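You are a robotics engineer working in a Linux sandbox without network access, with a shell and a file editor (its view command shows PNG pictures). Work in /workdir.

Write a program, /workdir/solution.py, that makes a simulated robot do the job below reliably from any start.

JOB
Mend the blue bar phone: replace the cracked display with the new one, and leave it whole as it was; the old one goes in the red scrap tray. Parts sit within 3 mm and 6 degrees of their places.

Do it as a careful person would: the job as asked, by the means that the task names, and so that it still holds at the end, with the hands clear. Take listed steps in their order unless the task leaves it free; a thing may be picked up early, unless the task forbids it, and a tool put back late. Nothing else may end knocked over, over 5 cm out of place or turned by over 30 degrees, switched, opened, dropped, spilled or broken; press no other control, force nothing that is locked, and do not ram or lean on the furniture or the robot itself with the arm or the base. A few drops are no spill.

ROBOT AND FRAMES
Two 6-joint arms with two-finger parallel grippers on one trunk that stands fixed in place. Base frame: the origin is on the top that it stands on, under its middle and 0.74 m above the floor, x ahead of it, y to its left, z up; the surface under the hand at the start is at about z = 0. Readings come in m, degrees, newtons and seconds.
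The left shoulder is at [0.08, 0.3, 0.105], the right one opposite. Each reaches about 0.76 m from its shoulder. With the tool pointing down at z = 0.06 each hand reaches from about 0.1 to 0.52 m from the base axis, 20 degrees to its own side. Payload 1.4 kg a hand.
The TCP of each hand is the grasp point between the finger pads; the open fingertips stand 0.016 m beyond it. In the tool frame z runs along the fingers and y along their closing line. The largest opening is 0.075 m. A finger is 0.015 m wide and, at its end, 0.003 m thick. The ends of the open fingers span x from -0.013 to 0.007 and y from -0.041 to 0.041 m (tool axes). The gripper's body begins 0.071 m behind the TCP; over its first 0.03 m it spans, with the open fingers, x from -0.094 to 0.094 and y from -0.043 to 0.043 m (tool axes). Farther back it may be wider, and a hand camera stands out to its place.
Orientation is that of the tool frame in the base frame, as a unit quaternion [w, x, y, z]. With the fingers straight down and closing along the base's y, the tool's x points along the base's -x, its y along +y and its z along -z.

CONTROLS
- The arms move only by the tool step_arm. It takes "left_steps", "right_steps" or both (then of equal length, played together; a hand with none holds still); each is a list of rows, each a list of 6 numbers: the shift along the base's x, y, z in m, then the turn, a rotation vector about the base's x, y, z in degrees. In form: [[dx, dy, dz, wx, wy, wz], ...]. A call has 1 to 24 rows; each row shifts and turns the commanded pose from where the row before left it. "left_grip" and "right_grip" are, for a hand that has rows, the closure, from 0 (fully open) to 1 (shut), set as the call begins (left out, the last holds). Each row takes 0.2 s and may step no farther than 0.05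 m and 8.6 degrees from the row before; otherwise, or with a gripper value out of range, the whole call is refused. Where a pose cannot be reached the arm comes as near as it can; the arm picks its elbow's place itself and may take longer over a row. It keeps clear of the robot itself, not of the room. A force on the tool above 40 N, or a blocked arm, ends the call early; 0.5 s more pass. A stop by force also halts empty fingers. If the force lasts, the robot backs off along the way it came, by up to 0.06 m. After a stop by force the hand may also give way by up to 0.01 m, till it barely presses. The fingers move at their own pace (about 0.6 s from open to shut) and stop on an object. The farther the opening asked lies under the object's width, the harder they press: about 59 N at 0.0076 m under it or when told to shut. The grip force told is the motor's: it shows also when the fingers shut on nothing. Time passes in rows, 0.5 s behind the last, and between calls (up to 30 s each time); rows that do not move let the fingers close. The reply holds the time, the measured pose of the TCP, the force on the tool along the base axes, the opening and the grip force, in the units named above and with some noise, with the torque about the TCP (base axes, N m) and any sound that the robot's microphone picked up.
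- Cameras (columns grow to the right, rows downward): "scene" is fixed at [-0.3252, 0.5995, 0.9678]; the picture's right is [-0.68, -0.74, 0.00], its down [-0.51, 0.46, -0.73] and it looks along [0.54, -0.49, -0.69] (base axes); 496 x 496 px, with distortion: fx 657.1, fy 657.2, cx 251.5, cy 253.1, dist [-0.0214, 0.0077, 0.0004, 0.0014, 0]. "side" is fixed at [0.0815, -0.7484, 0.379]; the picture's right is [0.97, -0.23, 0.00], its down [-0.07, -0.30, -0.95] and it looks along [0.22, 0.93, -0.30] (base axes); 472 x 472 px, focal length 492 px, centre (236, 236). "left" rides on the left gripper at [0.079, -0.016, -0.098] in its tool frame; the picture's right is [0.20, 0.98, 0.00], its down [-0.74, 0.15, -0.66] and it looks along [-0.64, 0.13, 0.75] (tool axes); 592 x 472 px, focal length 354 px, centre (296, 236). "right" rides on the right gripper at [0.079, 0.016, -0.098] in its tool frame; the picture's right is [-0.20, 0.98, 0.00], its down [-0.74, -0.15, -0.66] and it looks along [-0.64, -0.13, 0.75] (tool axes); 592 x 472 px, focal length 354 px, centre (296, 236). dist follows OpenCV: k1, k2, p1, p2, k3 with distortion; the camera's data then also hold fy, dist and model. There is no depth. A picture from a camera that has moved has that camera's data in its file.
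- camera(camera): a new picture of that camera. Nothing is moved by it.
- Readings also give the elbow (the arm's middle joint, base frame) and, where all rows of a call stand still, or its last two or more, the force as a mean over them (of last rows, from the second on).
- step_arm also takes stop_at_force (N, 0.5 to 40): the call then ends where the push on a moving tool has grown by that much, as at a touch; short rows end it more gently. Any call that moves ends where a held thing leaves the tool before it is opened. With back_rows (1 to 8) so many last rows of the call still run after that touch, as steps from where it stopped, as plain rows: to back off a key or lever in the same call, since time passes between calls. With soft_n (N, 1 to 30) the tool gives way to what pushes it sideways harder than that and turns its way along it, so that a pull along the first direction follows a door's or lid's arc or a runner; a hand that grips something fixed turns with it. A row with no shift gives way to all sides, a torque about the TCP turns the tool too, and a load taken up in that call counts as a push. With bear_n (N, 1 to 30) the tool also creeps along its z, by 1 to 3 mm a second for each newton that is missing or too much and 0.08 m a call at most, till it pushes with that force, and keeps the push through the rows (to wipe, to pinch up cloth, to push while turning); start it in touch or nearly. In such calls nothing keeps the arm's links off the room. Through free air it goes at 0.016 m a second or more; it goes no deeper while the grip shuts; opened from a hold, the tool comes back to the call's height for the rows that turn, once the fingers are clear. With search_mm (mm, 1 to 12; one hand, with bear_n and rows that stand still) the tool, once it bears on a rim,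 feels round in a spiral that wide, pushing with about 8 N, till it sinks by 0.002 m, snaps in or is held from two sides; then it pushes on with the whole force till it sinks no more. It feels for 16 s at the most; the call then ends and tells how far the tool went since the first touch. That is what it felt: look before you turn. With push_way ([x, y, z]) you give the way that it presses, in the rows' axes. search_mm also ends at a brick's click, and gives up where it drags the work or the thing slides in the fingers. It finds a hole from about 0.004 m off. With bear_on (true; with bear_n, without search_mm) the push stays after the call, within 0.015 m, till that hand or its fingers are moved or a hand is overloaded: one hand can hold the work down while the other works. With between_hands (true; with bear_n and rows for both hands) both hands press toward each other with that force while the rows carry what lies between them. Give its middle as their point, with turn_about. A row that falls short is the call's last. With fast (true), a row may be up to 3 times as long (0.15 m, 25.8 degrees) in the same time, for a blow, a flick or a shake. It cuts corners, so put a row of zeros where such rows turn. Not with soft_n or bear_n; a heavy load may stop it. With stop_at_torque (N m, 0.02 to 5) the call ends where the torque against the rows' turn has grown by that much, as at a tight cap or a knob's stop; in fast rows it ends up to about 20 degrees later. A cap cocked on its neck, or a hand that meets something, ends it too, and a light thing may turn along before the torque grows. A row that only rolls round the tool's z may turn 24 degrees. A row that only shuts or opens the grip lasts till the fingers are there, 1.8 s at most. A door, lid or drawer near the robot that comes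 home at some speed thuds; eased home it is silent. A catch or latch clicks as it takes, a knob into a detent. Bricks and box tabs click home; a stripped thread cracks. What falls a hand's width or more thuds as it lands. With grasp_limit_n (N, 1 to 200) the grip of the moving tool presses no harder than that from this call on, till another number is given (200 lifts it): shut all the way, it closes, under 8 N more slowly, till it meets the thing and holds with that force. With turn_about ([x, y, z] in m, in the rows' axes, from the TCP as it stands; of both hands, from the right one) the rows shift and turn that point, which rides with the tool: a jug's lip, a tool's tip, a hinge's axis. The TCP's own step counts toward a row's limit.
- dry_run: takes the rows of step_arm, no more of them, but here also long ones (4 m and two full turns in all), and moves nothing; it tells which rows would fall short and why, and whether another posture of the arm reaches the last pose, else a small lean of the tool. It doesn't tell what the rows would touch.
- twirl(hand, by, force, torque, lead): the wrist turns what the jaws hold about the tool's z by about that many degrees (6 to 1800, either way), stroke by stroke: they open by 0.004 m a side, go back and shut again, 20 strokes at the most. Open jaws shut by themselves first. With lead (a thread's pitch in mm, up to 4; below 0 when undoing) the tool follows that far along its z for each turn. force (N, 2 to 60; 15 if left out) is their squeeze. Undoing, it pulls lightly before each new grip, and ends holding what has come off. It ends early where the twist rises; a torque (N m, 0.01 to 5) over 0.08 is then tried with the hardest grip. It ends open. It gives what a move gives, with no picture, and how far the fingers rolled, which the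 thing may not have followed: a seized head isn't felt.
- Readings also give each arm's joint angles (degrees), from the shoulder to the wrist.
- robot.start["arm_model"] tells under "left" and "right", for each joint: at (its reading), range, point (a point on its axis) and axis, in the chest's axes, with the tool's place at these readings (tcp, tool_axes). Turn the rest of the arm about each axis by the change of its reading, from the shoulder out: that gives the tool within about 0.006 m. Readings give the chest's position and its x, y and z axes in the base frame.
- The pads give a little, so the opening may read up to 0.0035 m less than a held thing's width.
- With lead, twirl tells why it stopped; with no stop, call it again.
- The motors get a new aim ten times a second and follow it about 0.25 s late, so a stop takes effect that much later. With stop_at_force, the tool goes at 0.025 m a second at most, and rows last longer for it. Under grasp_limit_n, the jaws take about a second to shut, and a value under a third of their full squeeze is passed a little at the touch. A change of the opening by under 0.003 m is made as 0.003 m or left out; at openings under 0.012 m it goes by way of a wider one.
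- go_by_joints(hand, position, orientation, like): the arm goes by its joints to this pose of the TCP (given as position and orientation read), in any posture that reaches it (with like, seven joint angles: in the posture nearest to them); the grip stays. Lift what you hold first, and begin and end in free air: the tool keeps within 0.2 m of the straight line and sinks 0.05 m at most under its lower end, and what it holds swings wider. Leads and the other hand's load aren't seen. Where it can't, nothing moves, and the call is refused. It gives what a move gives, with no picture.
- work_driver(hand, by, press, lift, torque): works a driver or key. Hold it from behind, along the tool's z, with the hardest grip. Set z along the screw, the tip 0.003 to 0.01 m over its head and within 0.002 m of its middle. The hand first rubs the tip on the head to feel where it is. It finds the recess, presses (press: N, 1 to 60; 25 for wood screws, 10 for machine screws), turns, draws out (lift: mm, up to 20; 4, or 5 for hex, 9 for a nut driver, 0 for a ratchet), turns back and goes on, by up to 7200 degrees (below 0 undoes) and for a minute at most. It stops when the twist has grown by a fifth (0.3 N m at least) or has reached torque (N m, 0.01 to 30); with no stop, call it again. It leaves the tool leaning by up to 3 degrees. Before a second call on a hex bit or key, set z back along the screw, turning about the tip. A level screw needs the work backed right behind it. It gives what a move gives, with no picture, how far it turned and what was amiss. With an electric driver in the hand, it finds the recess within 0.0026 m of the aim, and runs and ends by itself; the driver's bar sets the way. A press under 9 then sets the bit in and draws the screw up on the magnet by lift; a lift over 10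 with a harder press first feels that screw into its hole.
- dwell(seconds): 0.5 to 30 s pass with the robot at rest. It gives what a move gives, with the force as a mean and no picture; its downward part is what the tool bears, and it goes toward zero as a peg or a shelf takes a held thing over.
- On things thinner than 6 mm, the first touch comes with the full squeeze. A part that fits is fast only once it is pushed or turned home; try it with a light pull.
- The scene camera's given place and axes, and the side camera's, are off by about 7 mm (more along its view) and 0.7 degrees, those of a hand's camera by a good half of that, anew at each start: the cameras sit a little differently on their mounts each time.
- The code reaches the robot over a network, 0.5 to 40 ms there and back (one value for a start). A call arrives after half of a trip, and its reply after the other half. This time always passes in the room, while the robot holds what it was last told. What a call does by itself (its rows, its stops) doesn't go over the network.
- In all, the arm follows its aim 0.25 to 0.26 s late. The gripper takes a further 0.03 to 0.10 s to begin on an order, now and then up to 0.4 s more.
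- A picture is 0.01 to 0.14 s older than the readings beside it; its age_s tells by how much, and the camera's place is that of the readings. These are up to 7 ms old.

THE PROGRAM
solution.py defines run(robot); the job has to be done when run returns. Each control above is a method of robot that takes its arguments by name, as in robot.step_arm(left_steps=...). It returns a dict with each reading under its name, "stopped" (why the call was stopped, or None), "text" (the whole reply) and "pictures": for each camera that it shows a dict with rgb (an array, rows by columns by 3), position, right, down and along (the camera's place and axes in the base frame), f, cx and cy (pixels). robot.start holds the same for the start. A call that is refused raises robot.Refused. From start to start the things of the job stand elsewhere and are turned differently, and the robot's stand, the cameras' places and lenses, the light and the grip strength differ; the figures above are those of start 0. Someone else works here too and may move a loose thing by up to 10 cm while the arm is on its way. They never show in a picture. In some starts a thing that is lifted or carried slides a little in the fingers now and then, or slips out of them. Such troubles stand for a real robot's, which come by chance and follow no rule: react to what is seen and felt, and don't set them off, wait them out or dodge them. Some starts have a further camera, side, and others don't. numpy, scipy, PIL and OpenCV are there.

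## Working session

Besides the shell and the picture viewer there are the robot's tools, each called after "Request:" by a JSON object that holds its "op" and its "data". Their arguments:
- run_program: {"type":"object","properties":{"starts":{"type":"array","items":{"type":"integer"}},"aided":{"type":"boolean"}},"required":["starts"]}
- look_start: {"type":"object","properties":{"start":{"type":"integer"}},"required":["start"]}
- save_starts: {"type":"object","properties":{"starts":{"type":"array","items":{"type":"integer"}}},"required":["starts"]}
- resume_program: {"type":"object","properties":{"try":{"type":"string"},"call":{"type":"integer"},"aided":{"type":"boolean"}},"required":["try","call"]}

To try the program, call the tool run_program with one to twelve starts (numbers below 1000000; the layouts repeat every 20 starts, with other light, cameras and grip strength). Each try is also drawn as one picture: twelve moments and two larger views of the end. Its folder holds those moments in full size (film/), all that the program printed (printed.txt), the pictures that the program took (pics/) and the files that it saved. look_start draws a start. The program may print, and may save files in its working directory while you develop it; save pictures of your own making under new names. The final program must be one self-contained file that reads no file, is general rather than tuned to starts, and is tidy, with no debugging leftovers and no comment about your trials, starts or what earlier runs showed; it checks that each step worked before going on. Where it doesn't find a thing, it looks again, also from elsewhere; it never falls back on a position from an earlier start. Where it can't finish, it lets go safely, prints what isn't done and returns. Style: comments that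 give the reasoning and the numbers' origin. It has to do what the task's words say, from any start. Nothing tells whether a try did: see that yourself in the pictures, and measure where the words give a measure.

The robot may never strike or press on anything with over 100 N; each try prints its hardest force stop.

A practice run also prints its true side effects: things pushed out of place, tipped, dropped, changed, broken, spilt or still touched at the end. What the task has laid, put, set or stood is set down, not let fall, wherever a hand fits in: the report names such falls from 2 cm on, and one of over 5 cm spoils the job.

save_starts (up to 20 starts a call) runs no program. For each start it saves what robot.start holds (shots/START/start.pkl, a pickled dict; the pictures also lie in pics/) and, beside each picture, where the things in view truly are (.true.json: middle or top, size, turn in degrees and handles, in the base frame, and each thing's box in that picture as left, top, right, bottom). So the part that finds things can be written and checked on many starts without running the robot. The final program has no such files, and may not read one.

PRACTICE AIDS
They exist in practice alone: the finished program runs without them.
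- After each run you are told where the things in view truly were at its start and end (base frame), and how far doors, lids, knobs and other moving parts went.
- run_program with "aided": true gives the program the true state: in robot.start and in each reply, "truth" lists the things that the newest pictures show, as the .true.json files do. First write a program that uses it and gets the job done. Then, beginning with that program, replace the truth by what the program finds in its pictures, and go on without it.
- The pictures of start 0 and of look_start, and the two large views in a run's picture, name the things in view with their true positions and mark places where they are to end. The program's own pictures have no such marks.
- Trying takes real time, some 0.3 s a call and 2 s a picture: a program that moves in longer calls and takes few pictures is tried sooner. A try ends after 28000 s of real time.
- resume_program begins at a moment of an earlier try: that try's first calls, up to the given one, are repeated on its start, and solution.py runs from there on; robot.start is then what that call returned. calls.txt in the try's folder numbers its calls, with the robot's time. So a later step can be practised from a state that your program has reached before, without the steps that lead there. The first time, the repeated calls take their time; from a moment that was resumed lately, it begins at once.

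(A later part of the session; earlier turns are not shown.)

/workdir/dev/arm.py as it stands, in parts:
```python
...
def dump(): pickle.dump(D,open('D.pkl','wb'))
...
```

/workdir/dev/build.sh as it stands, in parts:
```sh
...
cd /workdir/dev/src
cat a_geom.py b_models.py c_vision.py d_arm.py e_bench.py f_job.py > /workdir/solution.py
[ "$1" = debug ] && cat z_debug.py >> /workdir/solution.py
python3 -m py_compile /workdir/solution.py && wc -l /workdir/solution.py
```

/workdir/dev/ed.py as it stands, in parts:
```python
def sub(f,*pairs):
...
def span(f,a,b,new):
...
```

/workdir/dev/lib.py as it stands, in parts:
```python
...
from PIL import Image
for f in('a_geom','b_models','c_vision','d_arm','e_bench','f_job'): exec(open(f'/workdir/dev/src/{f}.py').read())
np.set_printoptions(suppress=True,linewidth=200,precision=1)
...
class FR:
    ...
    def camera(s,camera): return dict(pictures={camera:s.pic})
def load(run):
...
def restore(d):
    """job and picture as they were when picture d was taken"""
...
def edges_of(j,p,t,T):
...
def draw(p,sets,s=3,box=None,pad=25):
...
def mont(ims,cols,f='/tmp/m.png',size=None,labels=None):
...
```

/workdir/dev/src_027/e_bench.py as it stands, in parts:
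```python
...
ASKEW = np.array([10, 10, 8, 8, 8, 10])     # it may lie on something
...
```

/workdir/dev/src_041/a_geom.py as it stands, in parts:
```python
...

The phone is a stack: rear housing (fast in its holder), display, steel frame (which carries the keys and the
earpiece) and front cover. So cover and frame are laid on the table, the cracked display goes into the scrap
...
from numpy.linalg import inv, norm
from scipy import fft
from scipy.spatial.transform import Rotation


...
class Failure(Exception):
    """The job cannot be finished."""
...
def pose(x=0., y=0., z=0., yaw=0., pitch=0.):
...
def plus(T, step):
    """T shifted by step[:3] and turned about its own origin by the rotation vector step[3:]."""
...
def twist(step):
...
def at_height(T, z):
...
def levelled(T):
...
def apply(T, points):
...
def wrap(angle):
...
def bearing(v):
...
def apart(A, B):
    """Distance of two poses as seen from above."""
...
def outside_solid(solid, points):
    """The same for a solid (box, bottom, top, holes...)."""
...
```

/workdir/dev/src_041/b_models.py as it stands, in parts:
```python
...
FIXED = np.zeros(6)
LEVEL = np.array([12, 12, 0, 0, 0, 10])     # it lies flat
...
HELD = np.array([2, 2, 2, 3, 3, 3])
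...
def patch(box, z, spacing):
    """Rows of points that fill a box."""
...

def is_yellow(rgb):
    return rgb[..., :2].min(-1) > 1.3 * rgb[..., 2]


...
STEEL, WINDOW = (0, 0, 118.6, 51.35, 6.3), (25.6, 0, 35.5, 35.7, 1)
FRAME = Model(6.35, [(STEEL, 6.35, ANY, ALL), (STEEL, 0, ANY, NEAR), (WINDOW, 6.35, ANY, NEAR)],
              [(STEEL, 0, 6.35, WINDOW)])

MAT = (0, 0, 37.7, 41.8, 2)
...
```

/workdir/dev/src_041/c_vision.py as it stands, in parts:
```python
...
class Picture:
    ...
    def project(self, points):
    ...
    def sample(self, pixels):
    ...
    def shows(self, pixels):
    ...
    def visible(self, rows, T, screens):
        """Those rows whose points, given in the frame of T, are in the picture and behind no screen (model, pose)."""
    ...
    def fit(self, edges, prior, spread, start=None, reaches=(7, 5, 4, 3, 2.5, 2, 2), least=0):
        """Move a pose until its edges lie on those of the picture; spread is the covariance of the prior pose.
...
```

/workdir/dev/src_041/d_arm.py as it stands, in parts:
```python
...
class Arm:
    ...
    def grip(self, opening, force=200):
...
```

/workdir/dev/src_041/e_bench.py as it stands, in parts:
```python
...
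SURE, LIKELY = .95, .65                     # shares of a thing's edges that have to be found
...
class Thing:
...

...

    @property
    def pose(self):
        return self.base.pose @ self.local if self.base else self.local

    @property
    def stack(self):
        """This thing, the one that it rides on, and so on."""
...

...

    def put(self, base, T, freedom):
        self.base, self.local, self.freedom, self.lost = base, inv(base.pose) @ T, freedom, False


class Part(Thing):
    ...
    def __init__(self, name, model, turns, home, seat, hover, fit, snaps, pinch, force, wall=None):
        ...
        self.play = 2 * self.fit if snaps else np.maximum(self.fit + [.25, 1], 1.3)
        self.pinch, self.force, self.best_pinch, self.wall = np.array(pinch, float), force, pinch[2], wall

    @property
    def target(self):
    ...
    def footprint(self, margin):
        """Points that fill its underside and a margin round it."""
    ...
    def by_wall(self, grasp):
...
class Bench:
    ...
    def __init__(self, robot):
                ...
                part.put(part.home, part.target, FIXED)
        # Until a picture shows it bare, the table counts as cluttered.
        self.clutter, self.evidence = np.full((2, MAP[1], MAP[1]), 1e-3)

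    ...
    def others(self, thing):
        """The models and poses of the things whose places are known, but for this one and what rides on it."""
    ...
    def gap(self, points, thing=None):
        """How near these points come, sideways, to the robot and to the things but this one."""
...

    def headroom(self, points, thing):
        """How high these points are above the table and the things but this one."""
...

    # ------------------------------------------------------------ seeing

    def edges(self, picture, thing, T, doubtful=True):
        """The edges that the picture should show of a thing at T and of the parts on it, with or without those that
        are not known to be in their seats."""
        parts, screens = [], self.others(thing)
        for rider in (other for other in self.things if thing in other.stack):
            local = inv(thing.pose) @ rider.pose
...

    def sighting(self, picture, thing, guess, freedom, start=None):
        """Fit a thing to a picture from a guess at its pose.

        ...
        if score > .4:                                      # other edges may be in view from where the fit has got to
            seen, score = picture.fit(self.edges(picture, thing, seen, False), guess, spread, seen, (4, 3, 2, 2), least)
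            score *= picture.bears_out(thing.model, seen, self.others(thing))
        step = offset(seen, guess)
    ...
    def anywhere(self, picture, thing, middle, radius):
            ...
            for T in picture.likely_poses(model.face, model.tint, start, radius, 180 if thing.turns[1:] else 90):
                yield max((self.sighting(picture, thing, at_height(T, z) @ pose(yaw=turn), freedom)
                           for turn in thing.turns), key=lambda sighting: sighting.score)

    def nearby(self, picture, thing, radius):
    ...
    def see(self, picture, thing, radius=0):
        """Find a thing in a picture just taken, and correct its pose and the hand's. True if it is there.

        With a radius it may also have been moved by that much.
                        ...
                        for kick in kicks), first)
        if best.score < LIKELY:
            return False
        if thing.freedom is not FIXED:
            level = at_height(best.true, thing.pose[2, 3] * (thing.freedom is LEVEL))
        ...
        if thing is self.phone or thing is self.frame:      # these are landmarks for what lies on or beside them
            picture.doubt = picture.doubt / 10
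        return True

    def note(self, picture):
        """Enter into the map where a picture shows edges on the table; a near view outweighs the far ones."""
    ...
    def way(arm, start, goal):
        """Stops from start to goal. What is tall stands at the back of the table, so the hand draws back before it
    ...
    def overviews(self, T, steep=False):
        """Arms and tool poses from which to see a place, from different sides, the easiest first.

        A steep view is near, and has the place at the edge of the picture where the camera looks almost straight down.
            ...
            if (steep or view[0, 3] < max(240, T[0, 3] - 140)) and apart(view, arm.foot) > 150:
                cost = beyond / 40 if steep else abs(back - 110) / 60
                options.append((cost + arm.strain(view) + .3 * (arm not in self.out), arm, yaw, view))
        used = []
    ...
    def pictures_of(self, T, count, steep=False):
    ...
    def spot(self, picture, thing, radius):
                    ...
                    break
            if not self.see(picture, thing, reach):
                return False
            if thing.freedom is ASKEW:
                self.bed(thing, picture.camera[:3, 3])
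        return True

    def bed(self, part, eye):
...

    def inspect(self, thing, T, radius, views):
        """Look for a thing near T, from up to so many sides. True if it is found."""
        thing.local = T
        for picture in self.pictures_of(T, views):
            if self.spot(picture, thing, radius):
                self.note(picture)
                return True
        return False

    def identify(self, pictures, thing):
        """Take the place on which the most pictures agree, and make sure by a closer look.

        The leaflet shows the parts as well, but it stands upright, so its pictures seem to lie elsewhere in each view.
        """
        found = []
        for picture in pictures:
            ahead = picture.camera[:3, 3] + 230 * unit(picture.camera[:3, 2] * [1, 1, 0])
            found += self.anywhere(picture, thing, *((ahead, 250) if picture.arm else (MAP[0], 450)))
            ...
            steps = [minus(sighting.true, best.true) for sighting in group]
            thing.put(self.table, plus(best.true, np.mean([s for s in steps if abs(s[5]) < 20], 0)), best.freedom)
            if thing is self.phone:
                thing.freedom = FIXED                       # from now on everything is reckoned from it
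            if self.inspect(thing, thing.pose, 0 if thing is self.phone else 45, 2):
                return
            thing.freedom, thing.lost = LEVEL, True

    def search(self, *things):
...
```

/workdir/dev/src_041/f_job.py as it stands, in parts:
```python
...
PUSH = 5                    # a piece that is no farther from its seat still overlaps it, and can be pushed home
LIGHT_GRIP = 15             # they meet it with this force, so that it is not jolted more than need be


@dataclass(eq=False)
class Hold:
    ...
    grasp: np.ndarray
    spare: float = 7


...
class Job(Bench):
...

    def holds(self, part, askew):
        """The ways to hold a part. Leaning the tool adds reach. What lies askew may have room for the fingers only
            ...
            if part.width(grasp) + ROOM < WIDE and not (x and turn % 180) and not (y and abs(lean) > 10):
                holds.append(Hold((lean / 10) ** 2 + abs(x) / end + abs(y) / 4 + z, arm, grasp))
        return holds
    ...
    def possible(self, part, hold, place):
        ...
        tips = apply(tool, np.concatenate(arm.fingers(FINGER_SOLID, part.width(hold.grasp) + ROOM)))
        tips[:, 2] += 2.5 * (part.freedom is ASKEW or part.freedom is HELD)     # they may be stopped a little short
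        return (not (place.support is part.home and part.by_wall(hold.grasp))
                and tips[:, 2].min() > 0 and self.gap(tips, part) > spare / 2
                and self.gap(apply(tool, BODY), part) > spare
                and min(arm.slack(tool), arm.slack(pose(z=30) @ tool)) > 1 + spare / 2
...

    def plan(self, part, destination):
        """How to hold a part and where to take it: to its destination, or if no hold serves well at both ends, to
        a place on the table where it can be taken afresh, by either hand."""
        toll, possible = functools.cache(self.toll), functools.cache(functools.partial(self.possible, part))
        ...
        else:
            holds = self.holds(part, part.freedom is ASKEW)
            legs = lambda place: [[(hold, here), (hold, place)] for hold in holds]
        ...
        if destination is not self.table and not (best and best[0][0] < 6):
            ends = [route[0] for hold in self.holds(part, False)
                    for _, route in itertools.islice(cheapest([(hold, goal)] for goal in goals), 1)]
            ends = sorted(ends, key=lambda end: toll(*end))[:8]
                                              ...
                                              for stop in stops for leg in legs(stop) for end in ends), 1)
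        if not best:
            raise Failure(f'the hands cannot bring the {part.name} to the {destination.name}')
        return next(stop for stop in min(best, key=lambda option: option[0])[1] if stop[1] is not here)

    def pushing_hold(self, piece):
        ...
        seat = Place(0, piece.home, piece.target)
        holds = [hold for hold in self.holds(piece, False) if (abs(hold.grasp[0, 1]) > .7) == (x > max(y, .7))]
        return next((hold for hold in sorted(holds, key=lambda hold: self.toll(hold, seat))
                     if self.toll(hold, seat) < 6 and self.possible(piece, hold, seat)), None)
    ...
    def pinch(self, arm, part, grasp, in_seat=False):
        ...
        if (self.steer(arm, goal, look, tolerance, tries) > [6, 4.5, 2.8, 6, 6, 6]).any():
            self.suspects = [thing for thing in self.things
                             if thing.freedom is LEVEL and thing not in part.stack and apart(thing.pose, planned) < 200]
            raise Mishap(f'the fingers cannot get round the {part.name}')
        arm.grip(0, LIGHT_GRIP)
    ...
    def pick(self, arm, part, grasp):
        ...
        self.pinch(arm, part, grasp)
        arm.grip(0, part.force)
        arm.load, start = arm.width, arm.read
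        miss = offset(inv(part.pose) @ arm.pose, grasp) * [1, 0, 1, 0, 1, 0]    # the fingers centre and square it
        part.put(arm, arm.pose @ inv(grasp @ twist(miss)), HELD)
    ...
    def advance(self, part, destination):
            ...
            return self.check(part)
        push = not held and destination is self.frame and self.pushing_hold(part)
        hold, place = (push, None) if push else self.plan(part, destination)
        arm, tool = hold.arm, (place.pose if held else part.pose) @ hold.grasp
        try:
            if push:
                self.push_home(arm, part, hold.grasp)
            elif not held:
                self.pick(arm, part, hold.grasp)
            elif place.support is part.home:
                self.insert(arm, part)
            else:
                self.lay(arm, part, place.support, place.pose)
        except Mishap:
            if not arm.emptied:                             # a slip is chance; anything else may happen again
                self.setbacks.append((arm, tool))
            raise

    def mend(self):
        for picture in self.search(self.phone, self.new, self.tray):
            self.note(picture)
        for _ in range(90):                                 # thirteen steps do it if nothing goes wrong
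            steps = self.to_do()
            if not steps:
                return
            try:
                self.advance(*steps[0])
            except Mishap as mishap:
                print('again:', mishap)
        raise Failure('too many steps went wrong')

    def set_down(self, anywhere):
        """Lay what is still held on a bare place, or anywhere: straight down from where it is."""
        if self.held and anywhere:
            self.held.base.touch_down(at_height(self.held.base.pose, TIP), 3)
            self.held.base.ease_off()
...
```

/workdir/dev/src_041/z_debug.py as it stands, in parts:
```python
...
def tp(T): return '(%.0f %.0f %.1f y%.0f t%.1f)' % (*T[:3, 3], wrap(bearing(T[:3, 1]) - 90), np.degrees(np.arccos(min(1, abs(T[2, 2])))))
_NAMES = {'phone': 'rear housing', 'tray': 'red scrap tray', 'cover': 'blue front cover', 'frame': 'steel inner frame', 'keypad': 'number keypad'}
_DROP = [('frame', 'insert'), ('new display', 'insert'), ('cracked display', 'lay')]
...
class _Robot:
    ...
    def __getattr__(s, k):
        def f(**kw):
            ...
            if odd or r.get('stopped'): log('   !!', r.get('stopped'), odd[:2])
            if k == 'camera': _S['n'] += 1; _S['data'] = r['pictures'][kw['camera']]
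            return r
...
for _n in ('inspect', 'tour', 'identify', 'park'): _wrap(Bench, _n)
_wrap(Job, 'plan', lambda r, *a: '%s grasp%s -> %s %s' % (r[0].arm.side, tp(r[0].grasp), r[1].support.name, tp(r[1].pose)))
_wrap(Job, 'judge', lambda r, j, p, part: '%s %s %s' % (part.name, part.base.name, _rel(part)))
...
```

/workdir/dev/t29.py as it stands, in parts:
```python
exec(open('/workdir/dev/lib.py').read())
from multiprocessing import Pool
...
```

```bash
cd /workdir/dev; python3 - <<'E'
exec(open('/workdir/dev/ed.py').read())
sub('a_geom.py','from scipy import fft\n','from scipy import fft\nfrom scipy.optimize import linprog\n')
span('e_bench.py','    def headroom(self','    # ------------------------------------------------------------ seeing','''    def ground(self, points, thing):
        """How high the table or the things but this one come up under each of these points."""
        heights = [np.zeros(len(points))]
        for model, T in self.others(thing):
            local = apply(inv(T), points)
            heights += [(points[:, 2] - local[:, 2] + solid[2]) * (outside_solid(solid, local) < 0)
                        for solid in model.solids]
        return np.max(heights, axis=0)

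    def headroom(self, points, thing):
        return min(points[:, 2] - self.ground(points, thing))

    def resting(self, part, T):
        """How a part lies if it is let down at T: on the plane that is lowest at its middle and cuts into nothing."""
        points = part.footprint(-1)
        ground = self.ground(apply(levelled(T), points), part)
        along, across, height = linprog([0, 0, 1], -points - [0, 0, 1], -ground, bounds=(None, None)).x
        return at_height(levelled(T), height) @ twist(np.degrees(np.arctan([0, 0, 0, across, -along, 0])))

''')
sub('e_bench.py','''    def edges(self, picture, thing, T, doubtful=True):
        """The edges that the picture should show of a thing at T and of the parts on it, with or without those that
        are not known to be in their seats."""
        parts, screens = [], self.others(thing)
''','''    def edges(self, picture, thing, T, doubtful=True, alone=False):
        """The edges that the picture should show of a thing at T and of the parts on it: with or without those that
        are not known to be in their seats, and among the other things or alone."""
        parts, screens = [], [] if alone else self.others(thing)
''','''            seen, score = picture.fit(self.edges(picture, thing, seen, False), guess, spread, seen, (4, 3, 2, 2), least)
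''','''            edges = self.edges(picture, thing, seen, False)
            if thing.fallen:                                # it lies on top, so half of what others hide counts as missed
                least = max(least, (len(edges) + len(self.edges(picture, thing, seen, False, True))) / 2)
            seen, score = picture.fit(edges, guess, spread, seen, (4, 3, 2, 2), least)
''','''    def put(self, base''','''    @property
    def fallen(self):
        """Whether it lies where nobody has put it."""
        return self.freedom is ASKEW and not self.base.base

    def put(self, base''',
'''                yield max((self.sighting(picture, thing, at_height(T, z) @ pose(yaw=turn), freedom)
                           for turn in thing.turns), key=lambda sighting: sighting.score)
''','''                for X in [at_height(T, z)] + ([self.resting(thing, T)] if z else []):
                    yield max((self.sighting(picture, thing, X @ pose(yaw=turn), freedom) for turn in thing.turns),
                              key=lambda sighting: sighting.score)
''')
E
cat > t41.py <<'E'
# first looks at fallen things, replayed: t41.py srcdir tag [all]
import sys
src=open('/workdir/dev/lib.py').read().replace('dev/src/','dev/%s/'%sys.argv[1]); exec(src)
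from multiprocessing import Pool
N={'phone': 'rear housing', 'tray': 'red scrap tray', 'cover': 'blue front cover', 'frame': 'steel inner frame', 'keypad': 'number keypad'}
out=[o for o in pickle.load(open('/tmp/fallen.pkl','rb')) if o[3]]
def one(o):
    run,n,name,lost,d=o
    j,p,B=restore(d); t=B[name]; tr=d['truth'].get(N.get(name,name)); ph=d['truth'].get('rear housing')
    if not tr or not ph or not d['side'] in('left','right'): return None
    P=pose(*np.multiply(ph['centre'][:2],1e3),0,ph['yaw']+90); c=apply(j.phone.pose@inv(P),np.multiply(tr['centre'],1e3))
    uv=p.project(c[None]); inview=bool(p.shows(uv)[0])
    if apart(pose(*c),t.pose)>140 or not inview and hash((run,n))%4: return None
    F=[]; sg=j.sighting; j.sighting=lambda *a:(F.append((a[1],sg(*a))),F[-1][1])[1]
    t0=time.time(); ok=j.spot(p,t,140); sc=max(f.score for a,f in F[-40:] if a is t)
    e=apply(t.pose,[0,0,t.model.top/2])-c
    return run,n,name,inview,ok,sc,e,np.degrees(np.arccos(t.pose[2,2])),tr['tilt'],wrap(bearing(t.pose[:3,0])-bearing(j.phone.pose[:3,0])-tr['yaw']+ph['yaw']),time.time()-t0
with Pool(2) as P: R=[r for r in P.map(one,out,1) if r]
pickle.dump(R,open('/tmp/f_%s.pkl'%sys.argv[2],'wb'))
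for r in R:
    bad=r[4] and (norm(r[6][:2])>18 or abs(r[7]-r[8])>6 or abs(r[9])>12) or r[3] and not r[4]
    if bad or r[8]>3 and r[3]: print('BAD' if bad else 'ok ',r[0],r[1],r[2][:7],'view',r[3],r[4],'%.2f'%r[5],r[6],'tilt %.0f/%.0f yaw %.0f  %.1fs'%r[7:])
print(len(R))
E
export PYTHONHASHSEED=0; time python3 t41.py src_041 old; time python3 t41.py src new
```

```text
ok  026_start18 29 frame view True True 0.99 [-3.4  4.1 -6. ] tilt 24/26 yaw -1  2.7s
ok  026_start19 29 frame view True True 0.94 [ 2.  -3.  -3.9] tilt 6/5 yaw -0  4.1s
BAD 026_start19 171 earpiec view True False 0.57 [ 61.7 -92.4   1.3] tilt 0/0 yaw 0  1.3s
BAD 026_start22 31 frame view True True 1.00 [-0.1 -1.   1.9] tilt 15/15 yaw 179  1.8s
BAD 026_start22 47 earpiec view True False 0.59 [ 58.4 -45.9  -5.2] tilt 0/92 yaw 166  1.0s
BAD 026_start22 48 earpiec view True False 0.58 [ 30.9 -97.    4.3] tilt 0/92 yaw 107  2.5s
BAD 026_start22 49 earpiec view True False 0.50 [ -6.7  -0.9 -11.8] tilt 0/92 yaw -8  0.6s
BAD 026_start22 50 earpiec view True True 1.00 [ 43.7 -89.    1.9] tilt 0/92 yaw 13  1.8s
BAD 026_start22 51 earpiec view True False 0.67 [36.9 43.1 -3. ] tilt 0/92 yaw 46  0.6s
BAD 026_start22 55 earpiec view True False 0.56 [ -6.7  -0.9 -11.8] tilt 0/92 yaw -8  0.6s
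BAD 026_start22 56 earpiec view True False 0.47 [ -6.7  -0.9 -11.8] tilt 0/92 yaw -8  0.6s
BAD 026_start22 57 earpiec view True False 0.40 [ -6.7  -0.9 -11.8] tilt 0/92 yaw -8  0.6s
BAD 026_start22 58 earpiec view True False 0.39 [ -6.7  -0.9 -11.8] tilt 0/92 yaw -8  0.2s
BAD 026_start22 62 earpiec view True False 0.61 [39.1 38.7 -1.3] tilt 0/92 yaw 69  0.6s
BAD 026_start22 63 earpiec view True False 0.40 [ 55.  -86.4  -3.7] tilt 0/92 yaw 18  1.8s
BAD 026_start22 64 earpiec view True False 0.32 [ 49.7 -83.2  -3.7] tilt 0/92 yaw 14  1.7s
BAD 026_start22 65 earpiec view True False 0.52 [ -6.7  -0.9 -11.8] tilt 0/92 yaw -8  0.7s
ok  027_start18 29 frame view True True 0.91 [-0.3 -0.6 -0.8] tilt 19/19 yaw -0  4.3s
ok  027_start19 29 frame view True True 0.98 [ 1.5  1.6 -7.9] tilt 21/21 yaw 0  2.0s
ok  027_start22 29 frame view True True 1.00 [ 0.2  0.5 -1.3] tilt 16/16 yaw 0  1.6s
ok  027_start23 29 frame view True True 0.98 [ 0.1  0.1 -1.2] tilt 9/9 yaw 0  1.0s
ok  039_start44 32 frame view True True 1.00 [-0.   0.8 -1. ] tilt 10/10 yaw -1  2.1s
ok  039_start44 72 frame view True True 0.99 [ 0.  -0.2 -0.5] tilt 9/9 yaw -1  2.0s
BAD 039_start45 30 frame view True True 0.97 [-15.4 -40.8  14.2] tilt 12/18 yaw -3  2.0s
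ok  039_start45 83 frame view True True 0.97 [-6.6 -4.9  4.5] tilt 3/8 yaw 1  2.9s
BAD 039_start46 29 frame view True True 0.90 [  11.  -108.1    9.7] tilt 4/11 yaw -7  2.7s
BAD 040_start47 57 call ke view True False 0.56 [-47.5  -5.9  11. ] tilt 18/0 yaw 9  1.8s
BAD 040_start47 64 cracked view True True 0.67 [ 20.   14.1 -13.3] tilt 0/0 yaw -5  3.0s
BAD 040_start47 66 cracked view True False 0.60 [  2.    4.  -13.4] tilt 0/0 yaw 2  1.9s
BAD 040_start47 77 call ke view True False 0.59 [-47.5  -5.9  11. ] tilt 18/0 yaw 9  1.0s
BAD 040_start47 78 call ke view True False 0.52 [-47.5  -5.9  11. ] tilt 18/0 yaw 9  1.0s
BAD 040_start47 79 call ke view True False 0.62 [-47.5  -5.9  11. ] tilt 18/0 yaw 9  1.0s
BAD 040_start47 84 cracked view True True 0.90 [ 18.2  -2.2 -13.3] tilt 0/0 yaw -3  2.7s
BAD 040_start47 84 call ke view True True 0.67 [  -1.1 -142.3    9.8] tilt 0/0 yaw -5  2.0s
BAD 040_start47 86 cracked view True False 0.53 [  2.    4.  -13.4] tilt 0/0 yaw 2  2.0s
BAD 040_start47 86 call ke view True True 0.71 [  -7.1 -125.8    9.8] tilt 0/0 yaw -0  2.3s
BAD 040_start47 89 call ke view True False 0.51 [-47.5  -5.9  11. ] tilt 18/0 yaw 9  0.8s
BAD 040_start47 90 call ke view True False 0.45 [-47.5  -5.9  11. ] tilt 18/0 yaw 9  0.7s
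BAD 040_start47 93 call ke view True False 0.63 [-47.5  -5.9  11. ] tilt 18/0 yaw 9  1.1s
BAD 040_start47 165 cracked view True False 0.38 [  2.    4.  -13.4] tilt 0/0 yaw 2  1.3s
ok  040_start48 23 cover view True True 0.97 [ 2.8 -9.3 -3.6] tilt 6/6 yaw -0  0.1s
ok  040_start48 27 cover view True True 0.97 [  3.  -13.2  -4.2] tilt 6/7 yaw -1  0.1s
BAD 040_start48 50 cracked view False True 0.71 [-60.9 103.6 -16.4] tilt 0/0 yaw 87  1.2s
ok  040_start49 24 cover view True True 0.90 [ 0.7 -1.6 -2.1] tilt 24/25 yaw 1  4.1s
BAD 040_start49 60 new dis view True True 0.93 [ 1.2 -5.1 -1.2] tilt 10/5 yaw 90  2.6s
ok  040_start49 62 new dis view True True 0.97 [-1.1  1.5  1.4] tilt 5/5 yaw -0  3.1s
BAD 040_start49 97 cover view True True 0.83 [51.7  4.9  1. ] tilt 30/33 yaw -179  4.2s
ok  040_start49 100 cover view True True 0.99 [-0.3  1.1  1.5] tilt 32/33 yaw -0  3.5s
ok  040_start50 46 cracked view True True 0.91 [-1.8  1.8  3. ] tilt 21/23 yaw -0  4.7s
ok  041_start47 35 cracked view True True 0.98 [ 0.9 -7.3  0.4] tilt 9/9 yaw -1  0.2s
BAD 041_start50 36 cracked view True True 0.91 [ 1.9 -5.2 -9.3] tilt 0/20 yaw 95  4.4s
BAD 041_start51 35 cracked view True True 0.88 [-22.6 -12.   -5.2] tilt 17/20 yaw 3  2.2s
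ok  041_start51 52 new dis view True True 0.98 [-0.8  0.   0.9] tilt 11/11 yaw 0  1.7s
BAD 041_start51 72 frame view True True 0.84 [  3.6   0.9 -15.9] tilt 7/26 yaw 0  4.6s
BAD 041_start52 47 new dis view True True 0.97 [43.9 76.5 -0.4] tilt 0/0 yaw 80  0.7s
BAD 041_start54 36 cracked view True True 0.91 [-16.7   7.1  -0.7] tilt 12/14 yaw -1  1.9s
ok  041_start54 54 new dis view True True 0.96 [-0.   0.4  0.4] tilt 4/5 yaw 1  1.9s
ok  041_start54 72 frame view True True 0.99 [-0.2  0.1 -0. ] tilt 14/14 yaw -1  2.6s
127
ok  026_start18 29 frame view True True 0.99 [-3.4  4.1 -6. ] tilt 24/26 yaw -1  3.8s
ok  026_start19 29 frame view True True 0.95 [ 1.7 -2.5 -3.2] tilt 6/5 yaw -0  5.0s
ok  026_start22 31 frame view True True 1.00 [1.  1.2 2. ] tilt 16/15 yaw -1  1.3s
BAD 026_start22 47 earpiec view True False 0.64 [ 58.4 -45.9  -5.2] tilt 0/92 yaw 166  1.3s
BAD 026_start22 48 earpiec view True False 0.65 [ 58.4 -45.9  -5.2] tilt 0/92 yaw 166  1.5s
BAD 026_start22 49 earpiec view True False 0.43 [ -6.7  -0.9 -11.8] tilt 0/92 yaw -8  0.8s
BAD 026_start22 50 earpiec view True False 0.59 [ 40.9 -86.7  -3.7] tilt 0/92 yaw 21  2.1s
BAD 026_start22 51 earpiec view True True 0.65 [36.1 40.2 -7.3] tilt 0/92 yaw 58  0.6s
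BAD 026_start22 55 earpiec view True False 0.56 [ -6.7  -0.9 -11.8] tilt 0/92 yaw -8  0.8s
BAD 026_start22 56 earpiec view True False 0.39 [ -6.7  -0.9 -11.8] tilt 0/92 yaw -8  0.7s
BAD 026_start22 57 earpiec view True False 0.39 [ -6.7  -0.9 -11.8] tilt 0/92 yaw -8  0.7s
BAD 026_start22 58 earpiec view True False 0.39 [ -6.7  -0.9 -11.8] tilt 0/92 yaw -8  0.2s
BAD 026_start22 62 earpiec view True False 0.61 [ 51.2 -87.5   0.1] tilt 0/92 yaw 15  1.5s
BAD 026_start22 63 earpiec view True False 0.40 [ 75.8 -85.   -3.7] tilt 0/92 yaw 17  2.1s
BAD 026_start22 64 earpiec view True False 0.32 [ 49.8 -83.3  -3.7] tilt 0/92 yaw 15  1.9s
BAD 026_start22 65 earpiec view True False 0.52 [ -6.7  -0.9 -11.8] tilt 0/92 yaw -8  0.9s
BAD 027_start18 29 frame view True True 0.85 [ 4.2 61.9 16.5] tilt 9/19 yaw 2  4.9s
ok  027_start19 29 frame view True True 0.94 [ 1.5  1.6 -7.9] tilt 21/21 yaw 0  2.8s
ok  027_start22 29 frame view True True 1.00 [ 0.2  0.5 -1.3] tilt 16/16 yaw 0  1.8s
ok  027_start23 29 frame view True True 0.98 [-0.1  0.1 -0.8] tilt 9/9 yaw 0  2.6s
ok  039_start44 32 frame view True True 1.00 [-0.   0.8 -1. ] tilt 10/10 yaw -1  2.3s
ok  039_start44 72 frame view True True 0.99 [ 0.  -0.2 -0.5] tilt 9/9 yaw -1  2.0s
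BAD 039_start45 30 frame view True True 0.97 [-15.4 -40.8  14.2] tilt 12/18 yaw -3  2.8s
ok  039_start45 83 frame view True True 0.97 [-6.6 -4.9  4.5] tilt 3/8 yaw 1  3.6s
BAD 039_start46 29 frame view True True 0.90 [  11.  -108.1    9.7] tilt 4/11 yaw -7  3.6s
BAD 040_start47 57 call ke view True False 0.56 [-47.5  -5.9  11. ] tilt 18/0 yaw 9  2.0s
BAD 040_start47 64 cracked view True True 0.67 [ 20.   14.1 -13.3] tilt 0/0 yaw -5  4.0s
BAD 040_start47 66 cracked view True False 0.52 [  2.    4.  -13.4] tilt 0/0 yaw 2  3.0s
BAD 040_start47 77 call ke view True False 0.59 [-47.5  -5.9  11. ] tilt 18/0 yaw 9  1.2s
BAD 040_start47 78 call ke view True False 0.57 [-47.5  -5.9  11. ] tilt 18/0 yaw 9  1.3s
BAD 040_start47 79 call ke view True False 0.62 [-47.5  -5.9  11. ] tilt 18/0 yaw 9  1.2s
BAD 040_start47 84 cracked view True True 0.70 [ 16.7 -19.3  -5. ] tilt 3/0 yaw -2  4.0s
BAD 040_start47 84 call ke view True True 0.67 [  -1.1 -142.3    9.8] tilt 0/0 yaw -5  2.3s
BAD 040_start47 86 cracked view True False 0.50 [  2.    4.  -13.4] tilt 0/0 yaw 2  3.1s
BAD 040_start47 86 call ke view True True 0.71 [  -7.1 -125.8    9.8] tilt 0/0 yaw -0  2.6s
BAD 040_start47 89 call ke view True False 0.43 [-47.5  -5.9  11. ] tilt 18/0 yaw 9  1.0s
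BAD 040_start47 90 call ke view True False 0.41 [-47.5  -5.9  11. ] tilt 18/0 yaw 9  0.9s
BAD 040_start47 93 call ke view True False 0.63 [-47.5  -5.9  11. ] tilt 18/0 yaw 9  1.3s
BAD 040_start47 165 cracked view True False 0.38 [  2.    4.  -13.4] tilt 0/0 yaw 2  1.8s
ok  040_start48 23 cover view True True 0.97 [ 2.8 -9.3 -3.6] tilt 6/6 yaw -0  0.1s
ok  040_start48 27 cover view True True 0.97 [  3.  -13.2  -4.2] tilt 6/7 yaw -1  0.1s
ok  040_start49 24 cover view True True 0.90 [ 0.7 -1.6 -2.1] tilt 24/25 yaw 1  4.7s
ok  040_start49 60 new dis view True True 0.98 [-0.3 -0.3  0.2] tilt 5/5 yaw -0  1.8s
ok  040_start49 62 new dis view True True 0.97 [-1.1  1.5  1.4] tilt 5/5 yaw -0  3.4s
ok  040_start49 97 cover view True True 0.98 [ 0.2 -0.4 -0.5] tilt 32/33 yaw 0  3.0s
ok  040_start49 100 cover view True True 0.99 [-0.3  1.3  1.7] tilt 32/33 yaw -0  3.9s
ok  040_start50 46 cracked view True True 0.91 [-1.8  1.8  3. ] tilt 21/23 yaw 0  5.1s
BAD 040_start50 67 new dis view True True 0.91 [ 52.4 -81.7  19.3] tilt 4/0 yaw 1  2.2s
ok  041_start47 35 cracked view True True 0.98 [ 0.9 -7.3  0.4] tilt 9/9 yaw -1  0.2s
ok  041_start50 36 cracked view True True 0.96 [-0.7  0.4  0.6] tilt 18/20 yaw 4  3.9s
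BAD 041_start51 35 cracked view True True 0.88 [-19.4 -12.2  -0.8] tilt 18/20 yaw 4  2.9s
ok  041_start51 52 new dis view True True 0.98 [-0.8  0.   0.9] tilt 11/11 yaw 0  1.6s
ok  041_start51 72 frame view True True 0.98 [ 0.1  0.3 -1. ] tilt 26/26 yaw -0  2.9s
BAD 041_start54 36 cracked view True True 0.91 [-16.7   7.1  -0.7] tilt 12/14 yaw -1  2.7s
ok  041_start54 54 new dis view True True 0.96 [-0.   0.4  0.4] tilt 4/5 yaw 1  2.0s
ok  041_start54 72 frame view True True 0.99 [-0.2  0.1 -0. ] tilt 14/14 yaw -1  1.4s
127
real	1m26.418s
user	2m49.867s
sys	0m0.410s

real	1m46.723s
user	3m30.395s
sys	0m0.530s
```

```bash
cd /workdir/dev; cat > v41.py <<'E'
exec(open('/workdir/dev/lib.py').read())
out={(o[0],o[1],o[2][:3]):o for o in pickle.load(open('/tmp/fallen.pkl','rb'))}
ims=[];L=[]
for a in sys.argv[2:]:
    r,n,nm=a.split(':'); run,n,name,lost,d=out[r.replace('s','_start'),int(n),nm]
    j,p,B=restore(d); t=B[name]; ok=j.spot(p,t,140); e=edges_of(j,p,t,t.pose)
    sets=[(e,t.pose)]; ims.append(draw(p,sets,2,pad=90) if len(e) else p.rgb.clip(0,255).astype(np.uint8)); L.append('%s %s n%d'%(a,ok,len(e)))
mont(ims,int(sys.argv[1]),size=400,labels=L)
E
python3 v41.py 4 027s18:29:fra 039s45:30:fra 039s46:29:fra 040s50:67:new 040s47:57:cal 040s47:64:cra 040s47:66:cra 040s47:84:cra 040s47:84:cal 041s51:35:cra 041s54:36:cra 026s22:49:ear
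```

```text
(no output)
```

View /tmp/m.png

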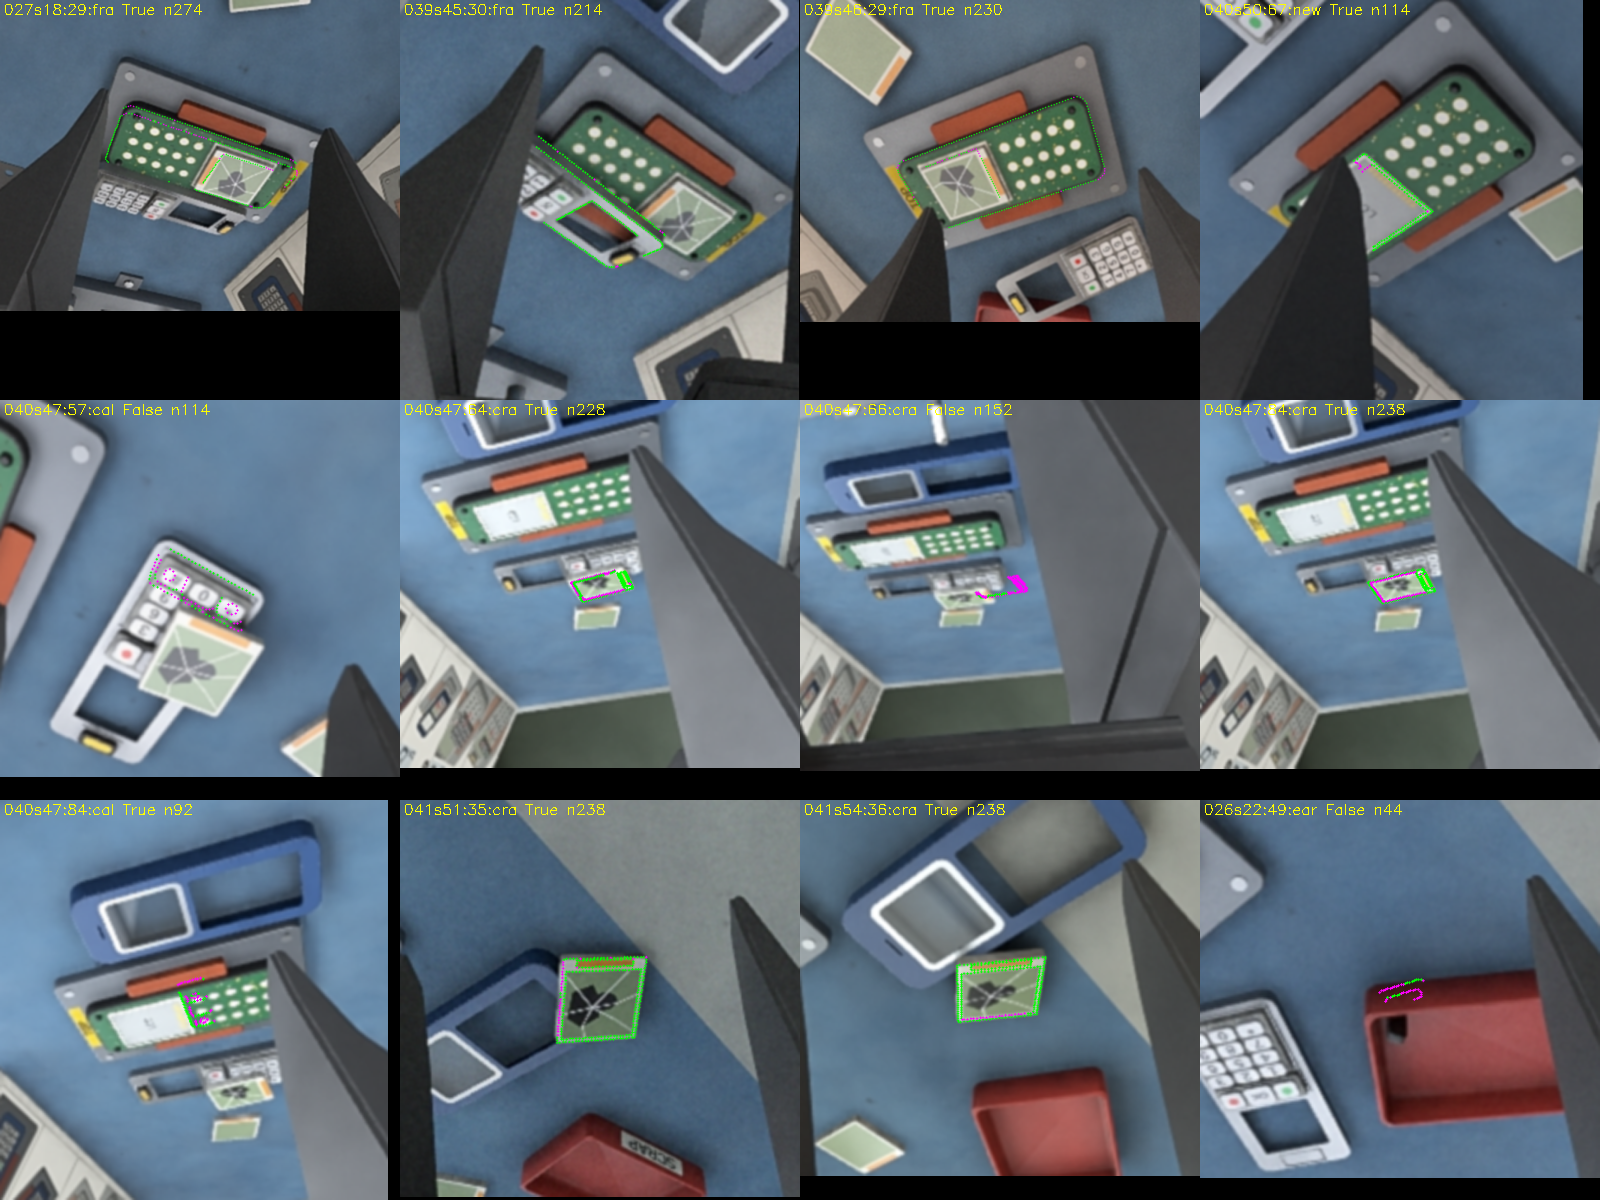

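```bash
cd /workdir/dev; cat > t42.py <<'E'
exec(open('/workdir/dev/lib.py').read())
from multiprocessing import Pool
def col(j,p,t,T,pts):
    P=p.visible(pts,T,j.others(t)); 
    return p.sample(p.project(apply(T,P))[None])[0] if len(P)>=20 else None
GL=patch((2.3,0,30,30,0),5.3,2); KE=patch((-28,0,50,40,0),6.4,4)
def one(run):
    R=[]
    try: D=load(run)
    except Exception: return R
    ns=[n for n,d in D.items() if d['side']!='scene' and not d['state']['phone'][3] and n>16]
    for n in ns[::max(1,len(ns)//22)]:
        j,p,B=restore(D[n])
        if j.held in (None,j.new) and j.frame.base is j.table and j.frame.freedom is LEVEL and j.see(p,j.phone):
            if j.old.base is not j.phone and j.new.base is not j.phone and j.old.freedom is not ASKEW and j.new.freedom is not ASKEW and (j.held is None):
                s=j.sighting(p,j.new,j.new.target,ASKEW); c=col(j,p,j.new,j.new.target,GL)
                if c is not None: R.append(('seat',run,n,s.score,*np.median(c,0)))
            c=col(j,p,j.frame,j.frame.target,KE)
            if c is not None and j.held is None: R.append(('board',run,n,0,*[np.mean(c[:,1]>k*c[:,[0,2]].max(1)) for k in (1.05,1.1,1.2)]))
        for t,nm in((j.new,'new'),(j.old,'old')):
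            if t.freedom in (LEVEL,) if False else (t.freedom is LEVEL or t.freedom is HELD) and not t.lost:
                j2,p2,B2=restore(D[n]); t=B2[t.name]
                s=j2.sighting(p2,t,t.pose,t.freedom)
                if s.score>.85:
                    c=col(j2,p2,t,s.seen,GL)
                    if c is not None: R.append((nm,run,n,s.score,*np.median(c,0)))
        if j.frame.freedom is LEVEL or j.frame.freedom is HELD:
            j2,p2,B2=restore(D[n]); t=j2.frame; s=j2.sighting(p2,t,t.pose,t.freedom)
            if s.score>.85:
                c=col(j2,p2,t,s.seen,KE)
                if c is not None: R.append(('frame',run,n,0,*[np.mean(c[:,1]>k*c[:,[0,2]].max(1)) for k in (1.05,1.1,1.2)]))
    return R
runs=[f.split('/')[3] for f in sorted(glob.glob('/workdir/runs/0[234]*/pics.pkl')) if f.split('/')[3][:3] in('023','024','025','039','040','041')]
with Pool(2) as P: R=sum(P.map(one,runs,1),[])
pickle.dump(R,open('/tmp/col.pkl','wb')); np.set_printoptions(precision=2)
for k in('seat','new','old','board','frame'):
    A=np.array([r[3:] for r in R if r[0]==k]); q=[0,2,10,50,90,98,100]; print(k,len(A),len({r[1] for r in R if r[0]==k}))
    if k in('board','frame'): print(np.percentile(A[:,1:],q,axis=0).T)
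    else: print(' score',np.percentile(A[:,0],q),'\n G/mean(R,B)',np.percentile(2*A[:,2]/(A[:,1]+A[:,3]),q),'\n G/B',np.percentile(A[:,2]/A[:,3],q))
E
time python3 t42.py
```

```text
seat 16 10
 score [0.   0.03 0.13 0.36 0.58 0.71 0.76] 
 G/mean(R,B) [0.98 0.99 0.99 1.01 1.02 1.03 1.03] 
 G/B [0.98 0.98 0.98 1.01 1.05 1.06 1.06]
new 104 20
 score [0.86 0.88 0.93 0.99 1.   1.   1.  ] 
 G/mean(R,B) [1.06 1.09 1.1  1.17 1.22 1.23 1.24] 
 G/B [1.09 1.14 1.15 1.23 1.32 1.36 1.39]
old 33 17
 score [0.92 0.92 0.94 0.98 0.99 1.   1.  ] 
 G/mean(R,B) [1.08 1.08 1.15 1.17 1.2  1.22 1.24] 
 G/B [1.1  1.13 1.19 1.24 1.3  1.35 1.39]
board 123 19
[[0.16 0.53 0.69 0.79 0.87 0.9  0.95]
 [0.1  0.43 0.63 0.75 0.8  0.85 0.9 ]
 [0.   0.   0.14 0.68 0.76 0.78 0.87]]
frame 71 21
[[0.   0.   0.   0.01 0.02 0.04 0.1 ]
 [0.   0.   0.   0.   0.02 0.02 0.05]
 [0.   0.   0.   0.   0.01 0.02 0.05]]
real	1m6.370s
user	2m10.331s
sys	0m0.441s
```

```bash
cd /workdir/dev; python3 - <<'E'
exec(open('/workdir/dev/ed.py').read())
sub('b_models.py','''def is_yellow(rgb):''','''def is_green(rgb):
    return rgb[..., 1] > 1.1 * rgb[..., ::2].max(-1)


def is_yellow(rgb):''',
'''              [(STEEL, 0, 6.35, WINDOW)])
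''','''              [(STEEL, 0, 6.35, WINDOW)],
              # The bare housing has much the same outline, but most of it is green.
              [(patch((-28, 0, 50, 40, 0), 6.4, 4), lambda rgb: is_green(rgb).mean() < .25)])
''')
sub('e_bench.py',
'''correct its pose and the hand's. True if it is there.
''','''correct its pose and the hand's. Returns its score, or 0.
''','''        if best.score < LIKELY:
            return False
''','''        if best.score < LIKELY:
            return 0
''','''            picture.doubt = picture.doubt / 10
        return True
''','''            picture.doubt = picture.doubt / 10
        return best.score
''','''            if not self.see(picture, thing, reach):
                return False
            if thing.freedom is ASKEW:
                self.bed(thing, picture.camera[:3, 3])
        return True
''','''            if not (score := self.see(picture, thing, reach)):
                break
            if thing.freedom is ASKEW:
                self.bed(thing, picture.camera[:3, 3])
        return score
''','''        # Until a picture shows it bare''','''        self.views = []                                     # from where things have been looked for
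        # Until a picture shows it bare''',
'''                cost = beyond / 40 if steep else abs(back - 110) / 60
''','''                cost = beyond / 40 if steep else abs(back - 110) / 60 + sum(apart(view, X) < 70 for X in self.views)
''','''from different sides, the easiest first.
''','''from different sides, the easiest fresh ones first.
''')
span('e_bench.py','    def inspect(','    def identify(','''    def inspect(self, thing, T, radius, views):
        """Look for a thing near T, from up to so many sides. What has fallen has to be seen plainly, or twice."""
        thing.local, freedom, lacking = T, thing.freedom, .9 if thing.fallen else LIKELY
        for picture in self.pictures_of(T, views):
            self.views += [picture.arm.pose] * thing.fallen
            lacking -= self.spot(picture, thing, radius)
            if lacking <= 0:
                self.note(picture)
                return True
            thing.freedom = freedom
        thing.lost = True
        return False

''')
sub('e_bench.py','''            if thing is self.phone:
                thing.freedom = FIXED                       # from now on everything is reckoned from it
            if self.inspect(thing, thing.pose, 0 if thing is self.phone else 45, 2):
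                return
            thing.freedom, thing.lost = LEVEL, True
''','''            if self.inspect(thing, thing.pose, 0 if thing is self.phone else 45, 2):
                return
            thing.freedom = freedom
''','''            thing.put(self.table, plus(best.true, np.mean([s for s in steps if abs(s[5]) < 20], 0)), best.freedom)
''','''            thing.put(self.table, plus(best.true, np.mean([s for s in steps if abs(s[5]) < 20], 0)),
                      FIXED if thing is self.phone else freedom)    # from now on everything is reckoned from the phone
''','''        found = []
        for picture in pictures:
            ahead''','''        found, freedom = [], thing.freedom
        for picture in pictures:
            ahead''',
'''        self.pinch, self.force, self.best_pinch, self.wall = np.array(pinch, float), force, pinch[2], wall
''','''        self.pinch, self.force, self.best_pinch, self.wall = np.array(pinch, float), force, pinch[2], wall
        self.misses = 0                                     # tries to take it that have failed in a row
''')
sub('f_job.py','''    spare: float = 7
''','''    spare: float
''','def holds(self, part, askew):','def holds(self, part, askew, spare):',
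'abs(y) / 4 + z, arm, grasp))','abs(y) / 4 + z, arm, grasp, spare))',
'''        tips[:, 2] += 2.5 * (part.freedom is ASKEW or part.freedom is HELD)     # they may be stopped a little short
        return (not (place.support is part.home and part.by_wall(hold.grasp))
                and tips[:, 2].min() > 0 and self.gap(tips, part) > spare / 2
''','''        if place.support is part.home:      # a part that has slid between the fingers would land after them
            if part.by_wall(hold.grasp) or apply(inv(place.pose), tips)[:, 2].min() < .5:
                return False
        elif part is self.held:             # should they land first, the part drops that little
            tips[:, 2] += max(2.5, 1 - tips[:, 2].min())
        elif part.freedom is ASKEW:         # they may be stopped a little short
            tips[:, 2] += 2.5
        return (tips[:, 2].min() > 0 and self.gap(tips, part) > spare / 2
''','def plan(self, part, destination):','def plan(self, part, destination, spare):',
'by either hand."""','by either hand. None if there is no way."""',
'self.holds(part, part.freedom is ASKEW)','self.holds(part, part.freedom is ASKEW, spare)',
'for hold in self.holds(part, False)\n','for hold in self.holds(part, False, spare)\n',
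'''        if not best:
            raise Failure(f'the hands cannot bring the {part.name} to the {destination.name}')
        return next(stop for stop in min(best, key=lambda option: option[0])[1] if stop[1] is not here)
''','''        _, route = min(best, key=lambda option: option[0], default=(0, []))
        return next((stop for stop in route if stop[1] is not here), None)
''','''        holds = [hold for hold in self.holds(piece, False) if (abs(hold.grasp[0, 1]) > .7) == (x > max(y, .7))]
''','''        holds = [hold for hold in self.holds(piece, False, 3) if (abs(hold.grasp[0, 1]) > .7) == (x > max(y, .7))]
''','''        arm.grip(0, part.force)
        arm.load, start = arm.width, arm.read
''','''        arm.grip(0, part.force)
        arm.load, start, part.misses = arm.width, arm.read, 0
''','''LIGHT_GRIP = 15             # they meet it with this force, so that it is not jolted more than need be
''','''LIGHT_GRIP = 15             # they meet it with this force, so that it is not jolted more than need be
SPARES = 7, 3, 0            # room to leave for the hand's error; where there is no way with much, less has to do
''')
span('f_job.py',"        push = not held and destination is self.frame","    def mend(",'''        push = not held and destination is self.frame and self.pushing_hold(part)
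        plans = (self.plan(part, goal, spare) for goal in [destination] + [self.table] * bool(held) for spare in SPARES)
        hold, place = (push, None) if push else next(filter(None, plans), (None, None))
        if not hold:
            return self.reconsider(part, destination)
        arm, tool = hold.arm, (place.pose if held else part.pose) @ hold.grasp
        try:
            if push:
                self.push_home(arm, part, hold.grasp)
            elif not held:
                self.pick(arm, part, hold.grasp)
            elif place.support is part.home:
                self.insert(arm, part)
            else:
                self.lay(arm, part, place.support, place.pose)
        except Mishap:
            if not arm.emptied:                             # a slip is chance; anything else may happen again
                self.setbacks.append((arm, tool))
            if not self.held and not part.lost:
                self.reconsider(part, destination)
            raise

    def reconsider(self, part, destination):
        """A part could not be taken. If that happens again, things may not lie as they seem to: look afresh."""
        part.misses += 1
        if part.misses > 12:
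            raise Failure(f'the hands cannot bring the {part.name} to the {destination.name}')
        if part.misses % 2 == 0:
            self.suspects = [thing for thing in self.things if thing.freedom is LEVEL and thing not in part.stack
                             and (thing is destination or apart(thing.pose, part.pose) < 200)]
            if part.base is self.table:
                part.freedom, part.lost = ASKEW, True

''')
sub('f_job.py','''            self.suspects = [thing for thing in self.things
                             if thing.freedom is LEVEL and thing not in part.stack and apart(thing.pose, planned) < 200]
            raise''','''            part.misses |= 1                                # something may have been moved into their way
            raise''')
sub('z_debug.py',"""_wrap(Job, 'plan', lambda r, *a: '%s grasp%s -> %s %s' % (r[0].arm.side, tp(r[0].grasp), r[1].support.name, tp(r[1].pose)))""",
"""_wrap(Job, 'plan', lambda r, *a: '%s grasp%s -> %s %s spare %s' % (r[0].arm.side, tp(r[0].grasp), r[1].support.name, tp(r[1].pose), a[-1]) if r else 'NONE %s' % a[-1])
_wrap(Job, 'reconsider')""",
"""            if k == 'camera': _S['n']""","""            if k == 'dry_run' and 'fall short' in r['text']: log('   would fall', r['text'][:330].replace('\\n', ' | '), len(next(iter(kw.values()))))
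            if k == 'camera': _S['n']""")
E
grep -n "misses\|suspects" src/*.py; ./build.sh debug; export PYTHONHASHSEED=0; python3 t41.py src new | grep -v '026_start22\|040_start47' | grep BAD
```

```text
src/e_bench.py:67:        self.misses = 0                                     # tries to take it that have failed in a row
src/f_job.py:34:        self.suspects = []          # loose things that someone may have moved into the way of the fingers
src/f_job.py:215:            part.misses |= 1                                # something may have been moved into their way
src/f_job.py:227:        arm.load, start, part.misses = arm.width, arm.read, 0
src/f_job.py:391:        while self.suspects:
src/f_job.py:392:            thing = self.suspects.pop()
src/f_job.py:423:        part.misses += 1
src/f_job.py:424:        if part.misses > 12:
src/f_job.py:426:        if part.misses % 2 == 0:
src/f_job.py:427:            self.suspects = [thing for thing in self.things if thing.freedom is LEVEL and thing not in part.stack
1692 /workdir/solution.py
BAD 039_start45 30 frame view True 0.9716981132075472 0.97 [-15.4 -40.8  14.2] tilt 12/18 yaw -3  3.0s
BAD 039_start46 29 frame view True 0.8947368421052632 0.89 [  12.9 -107.4    9.1] tilt 6/11 yaw 173  3.8s
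BAD 040_start50 67 new dis view True 0.9122807017543859 0.91 [ 52.4 -81.7  19.3] tilt 4/0 yaw 1  2.2s
BAD 041_start51 35 cracked view True 0.8823529411764706 0.88 [-19.4 -12.2  -0.8] tilt 18/20 yaw 4  2.9s
BAD 041_start54 36 cracked view True 0.907563025210084 0.91 [-16.7   7.1  -0.7] tilt 12/14 yaw -1  2.7s
```

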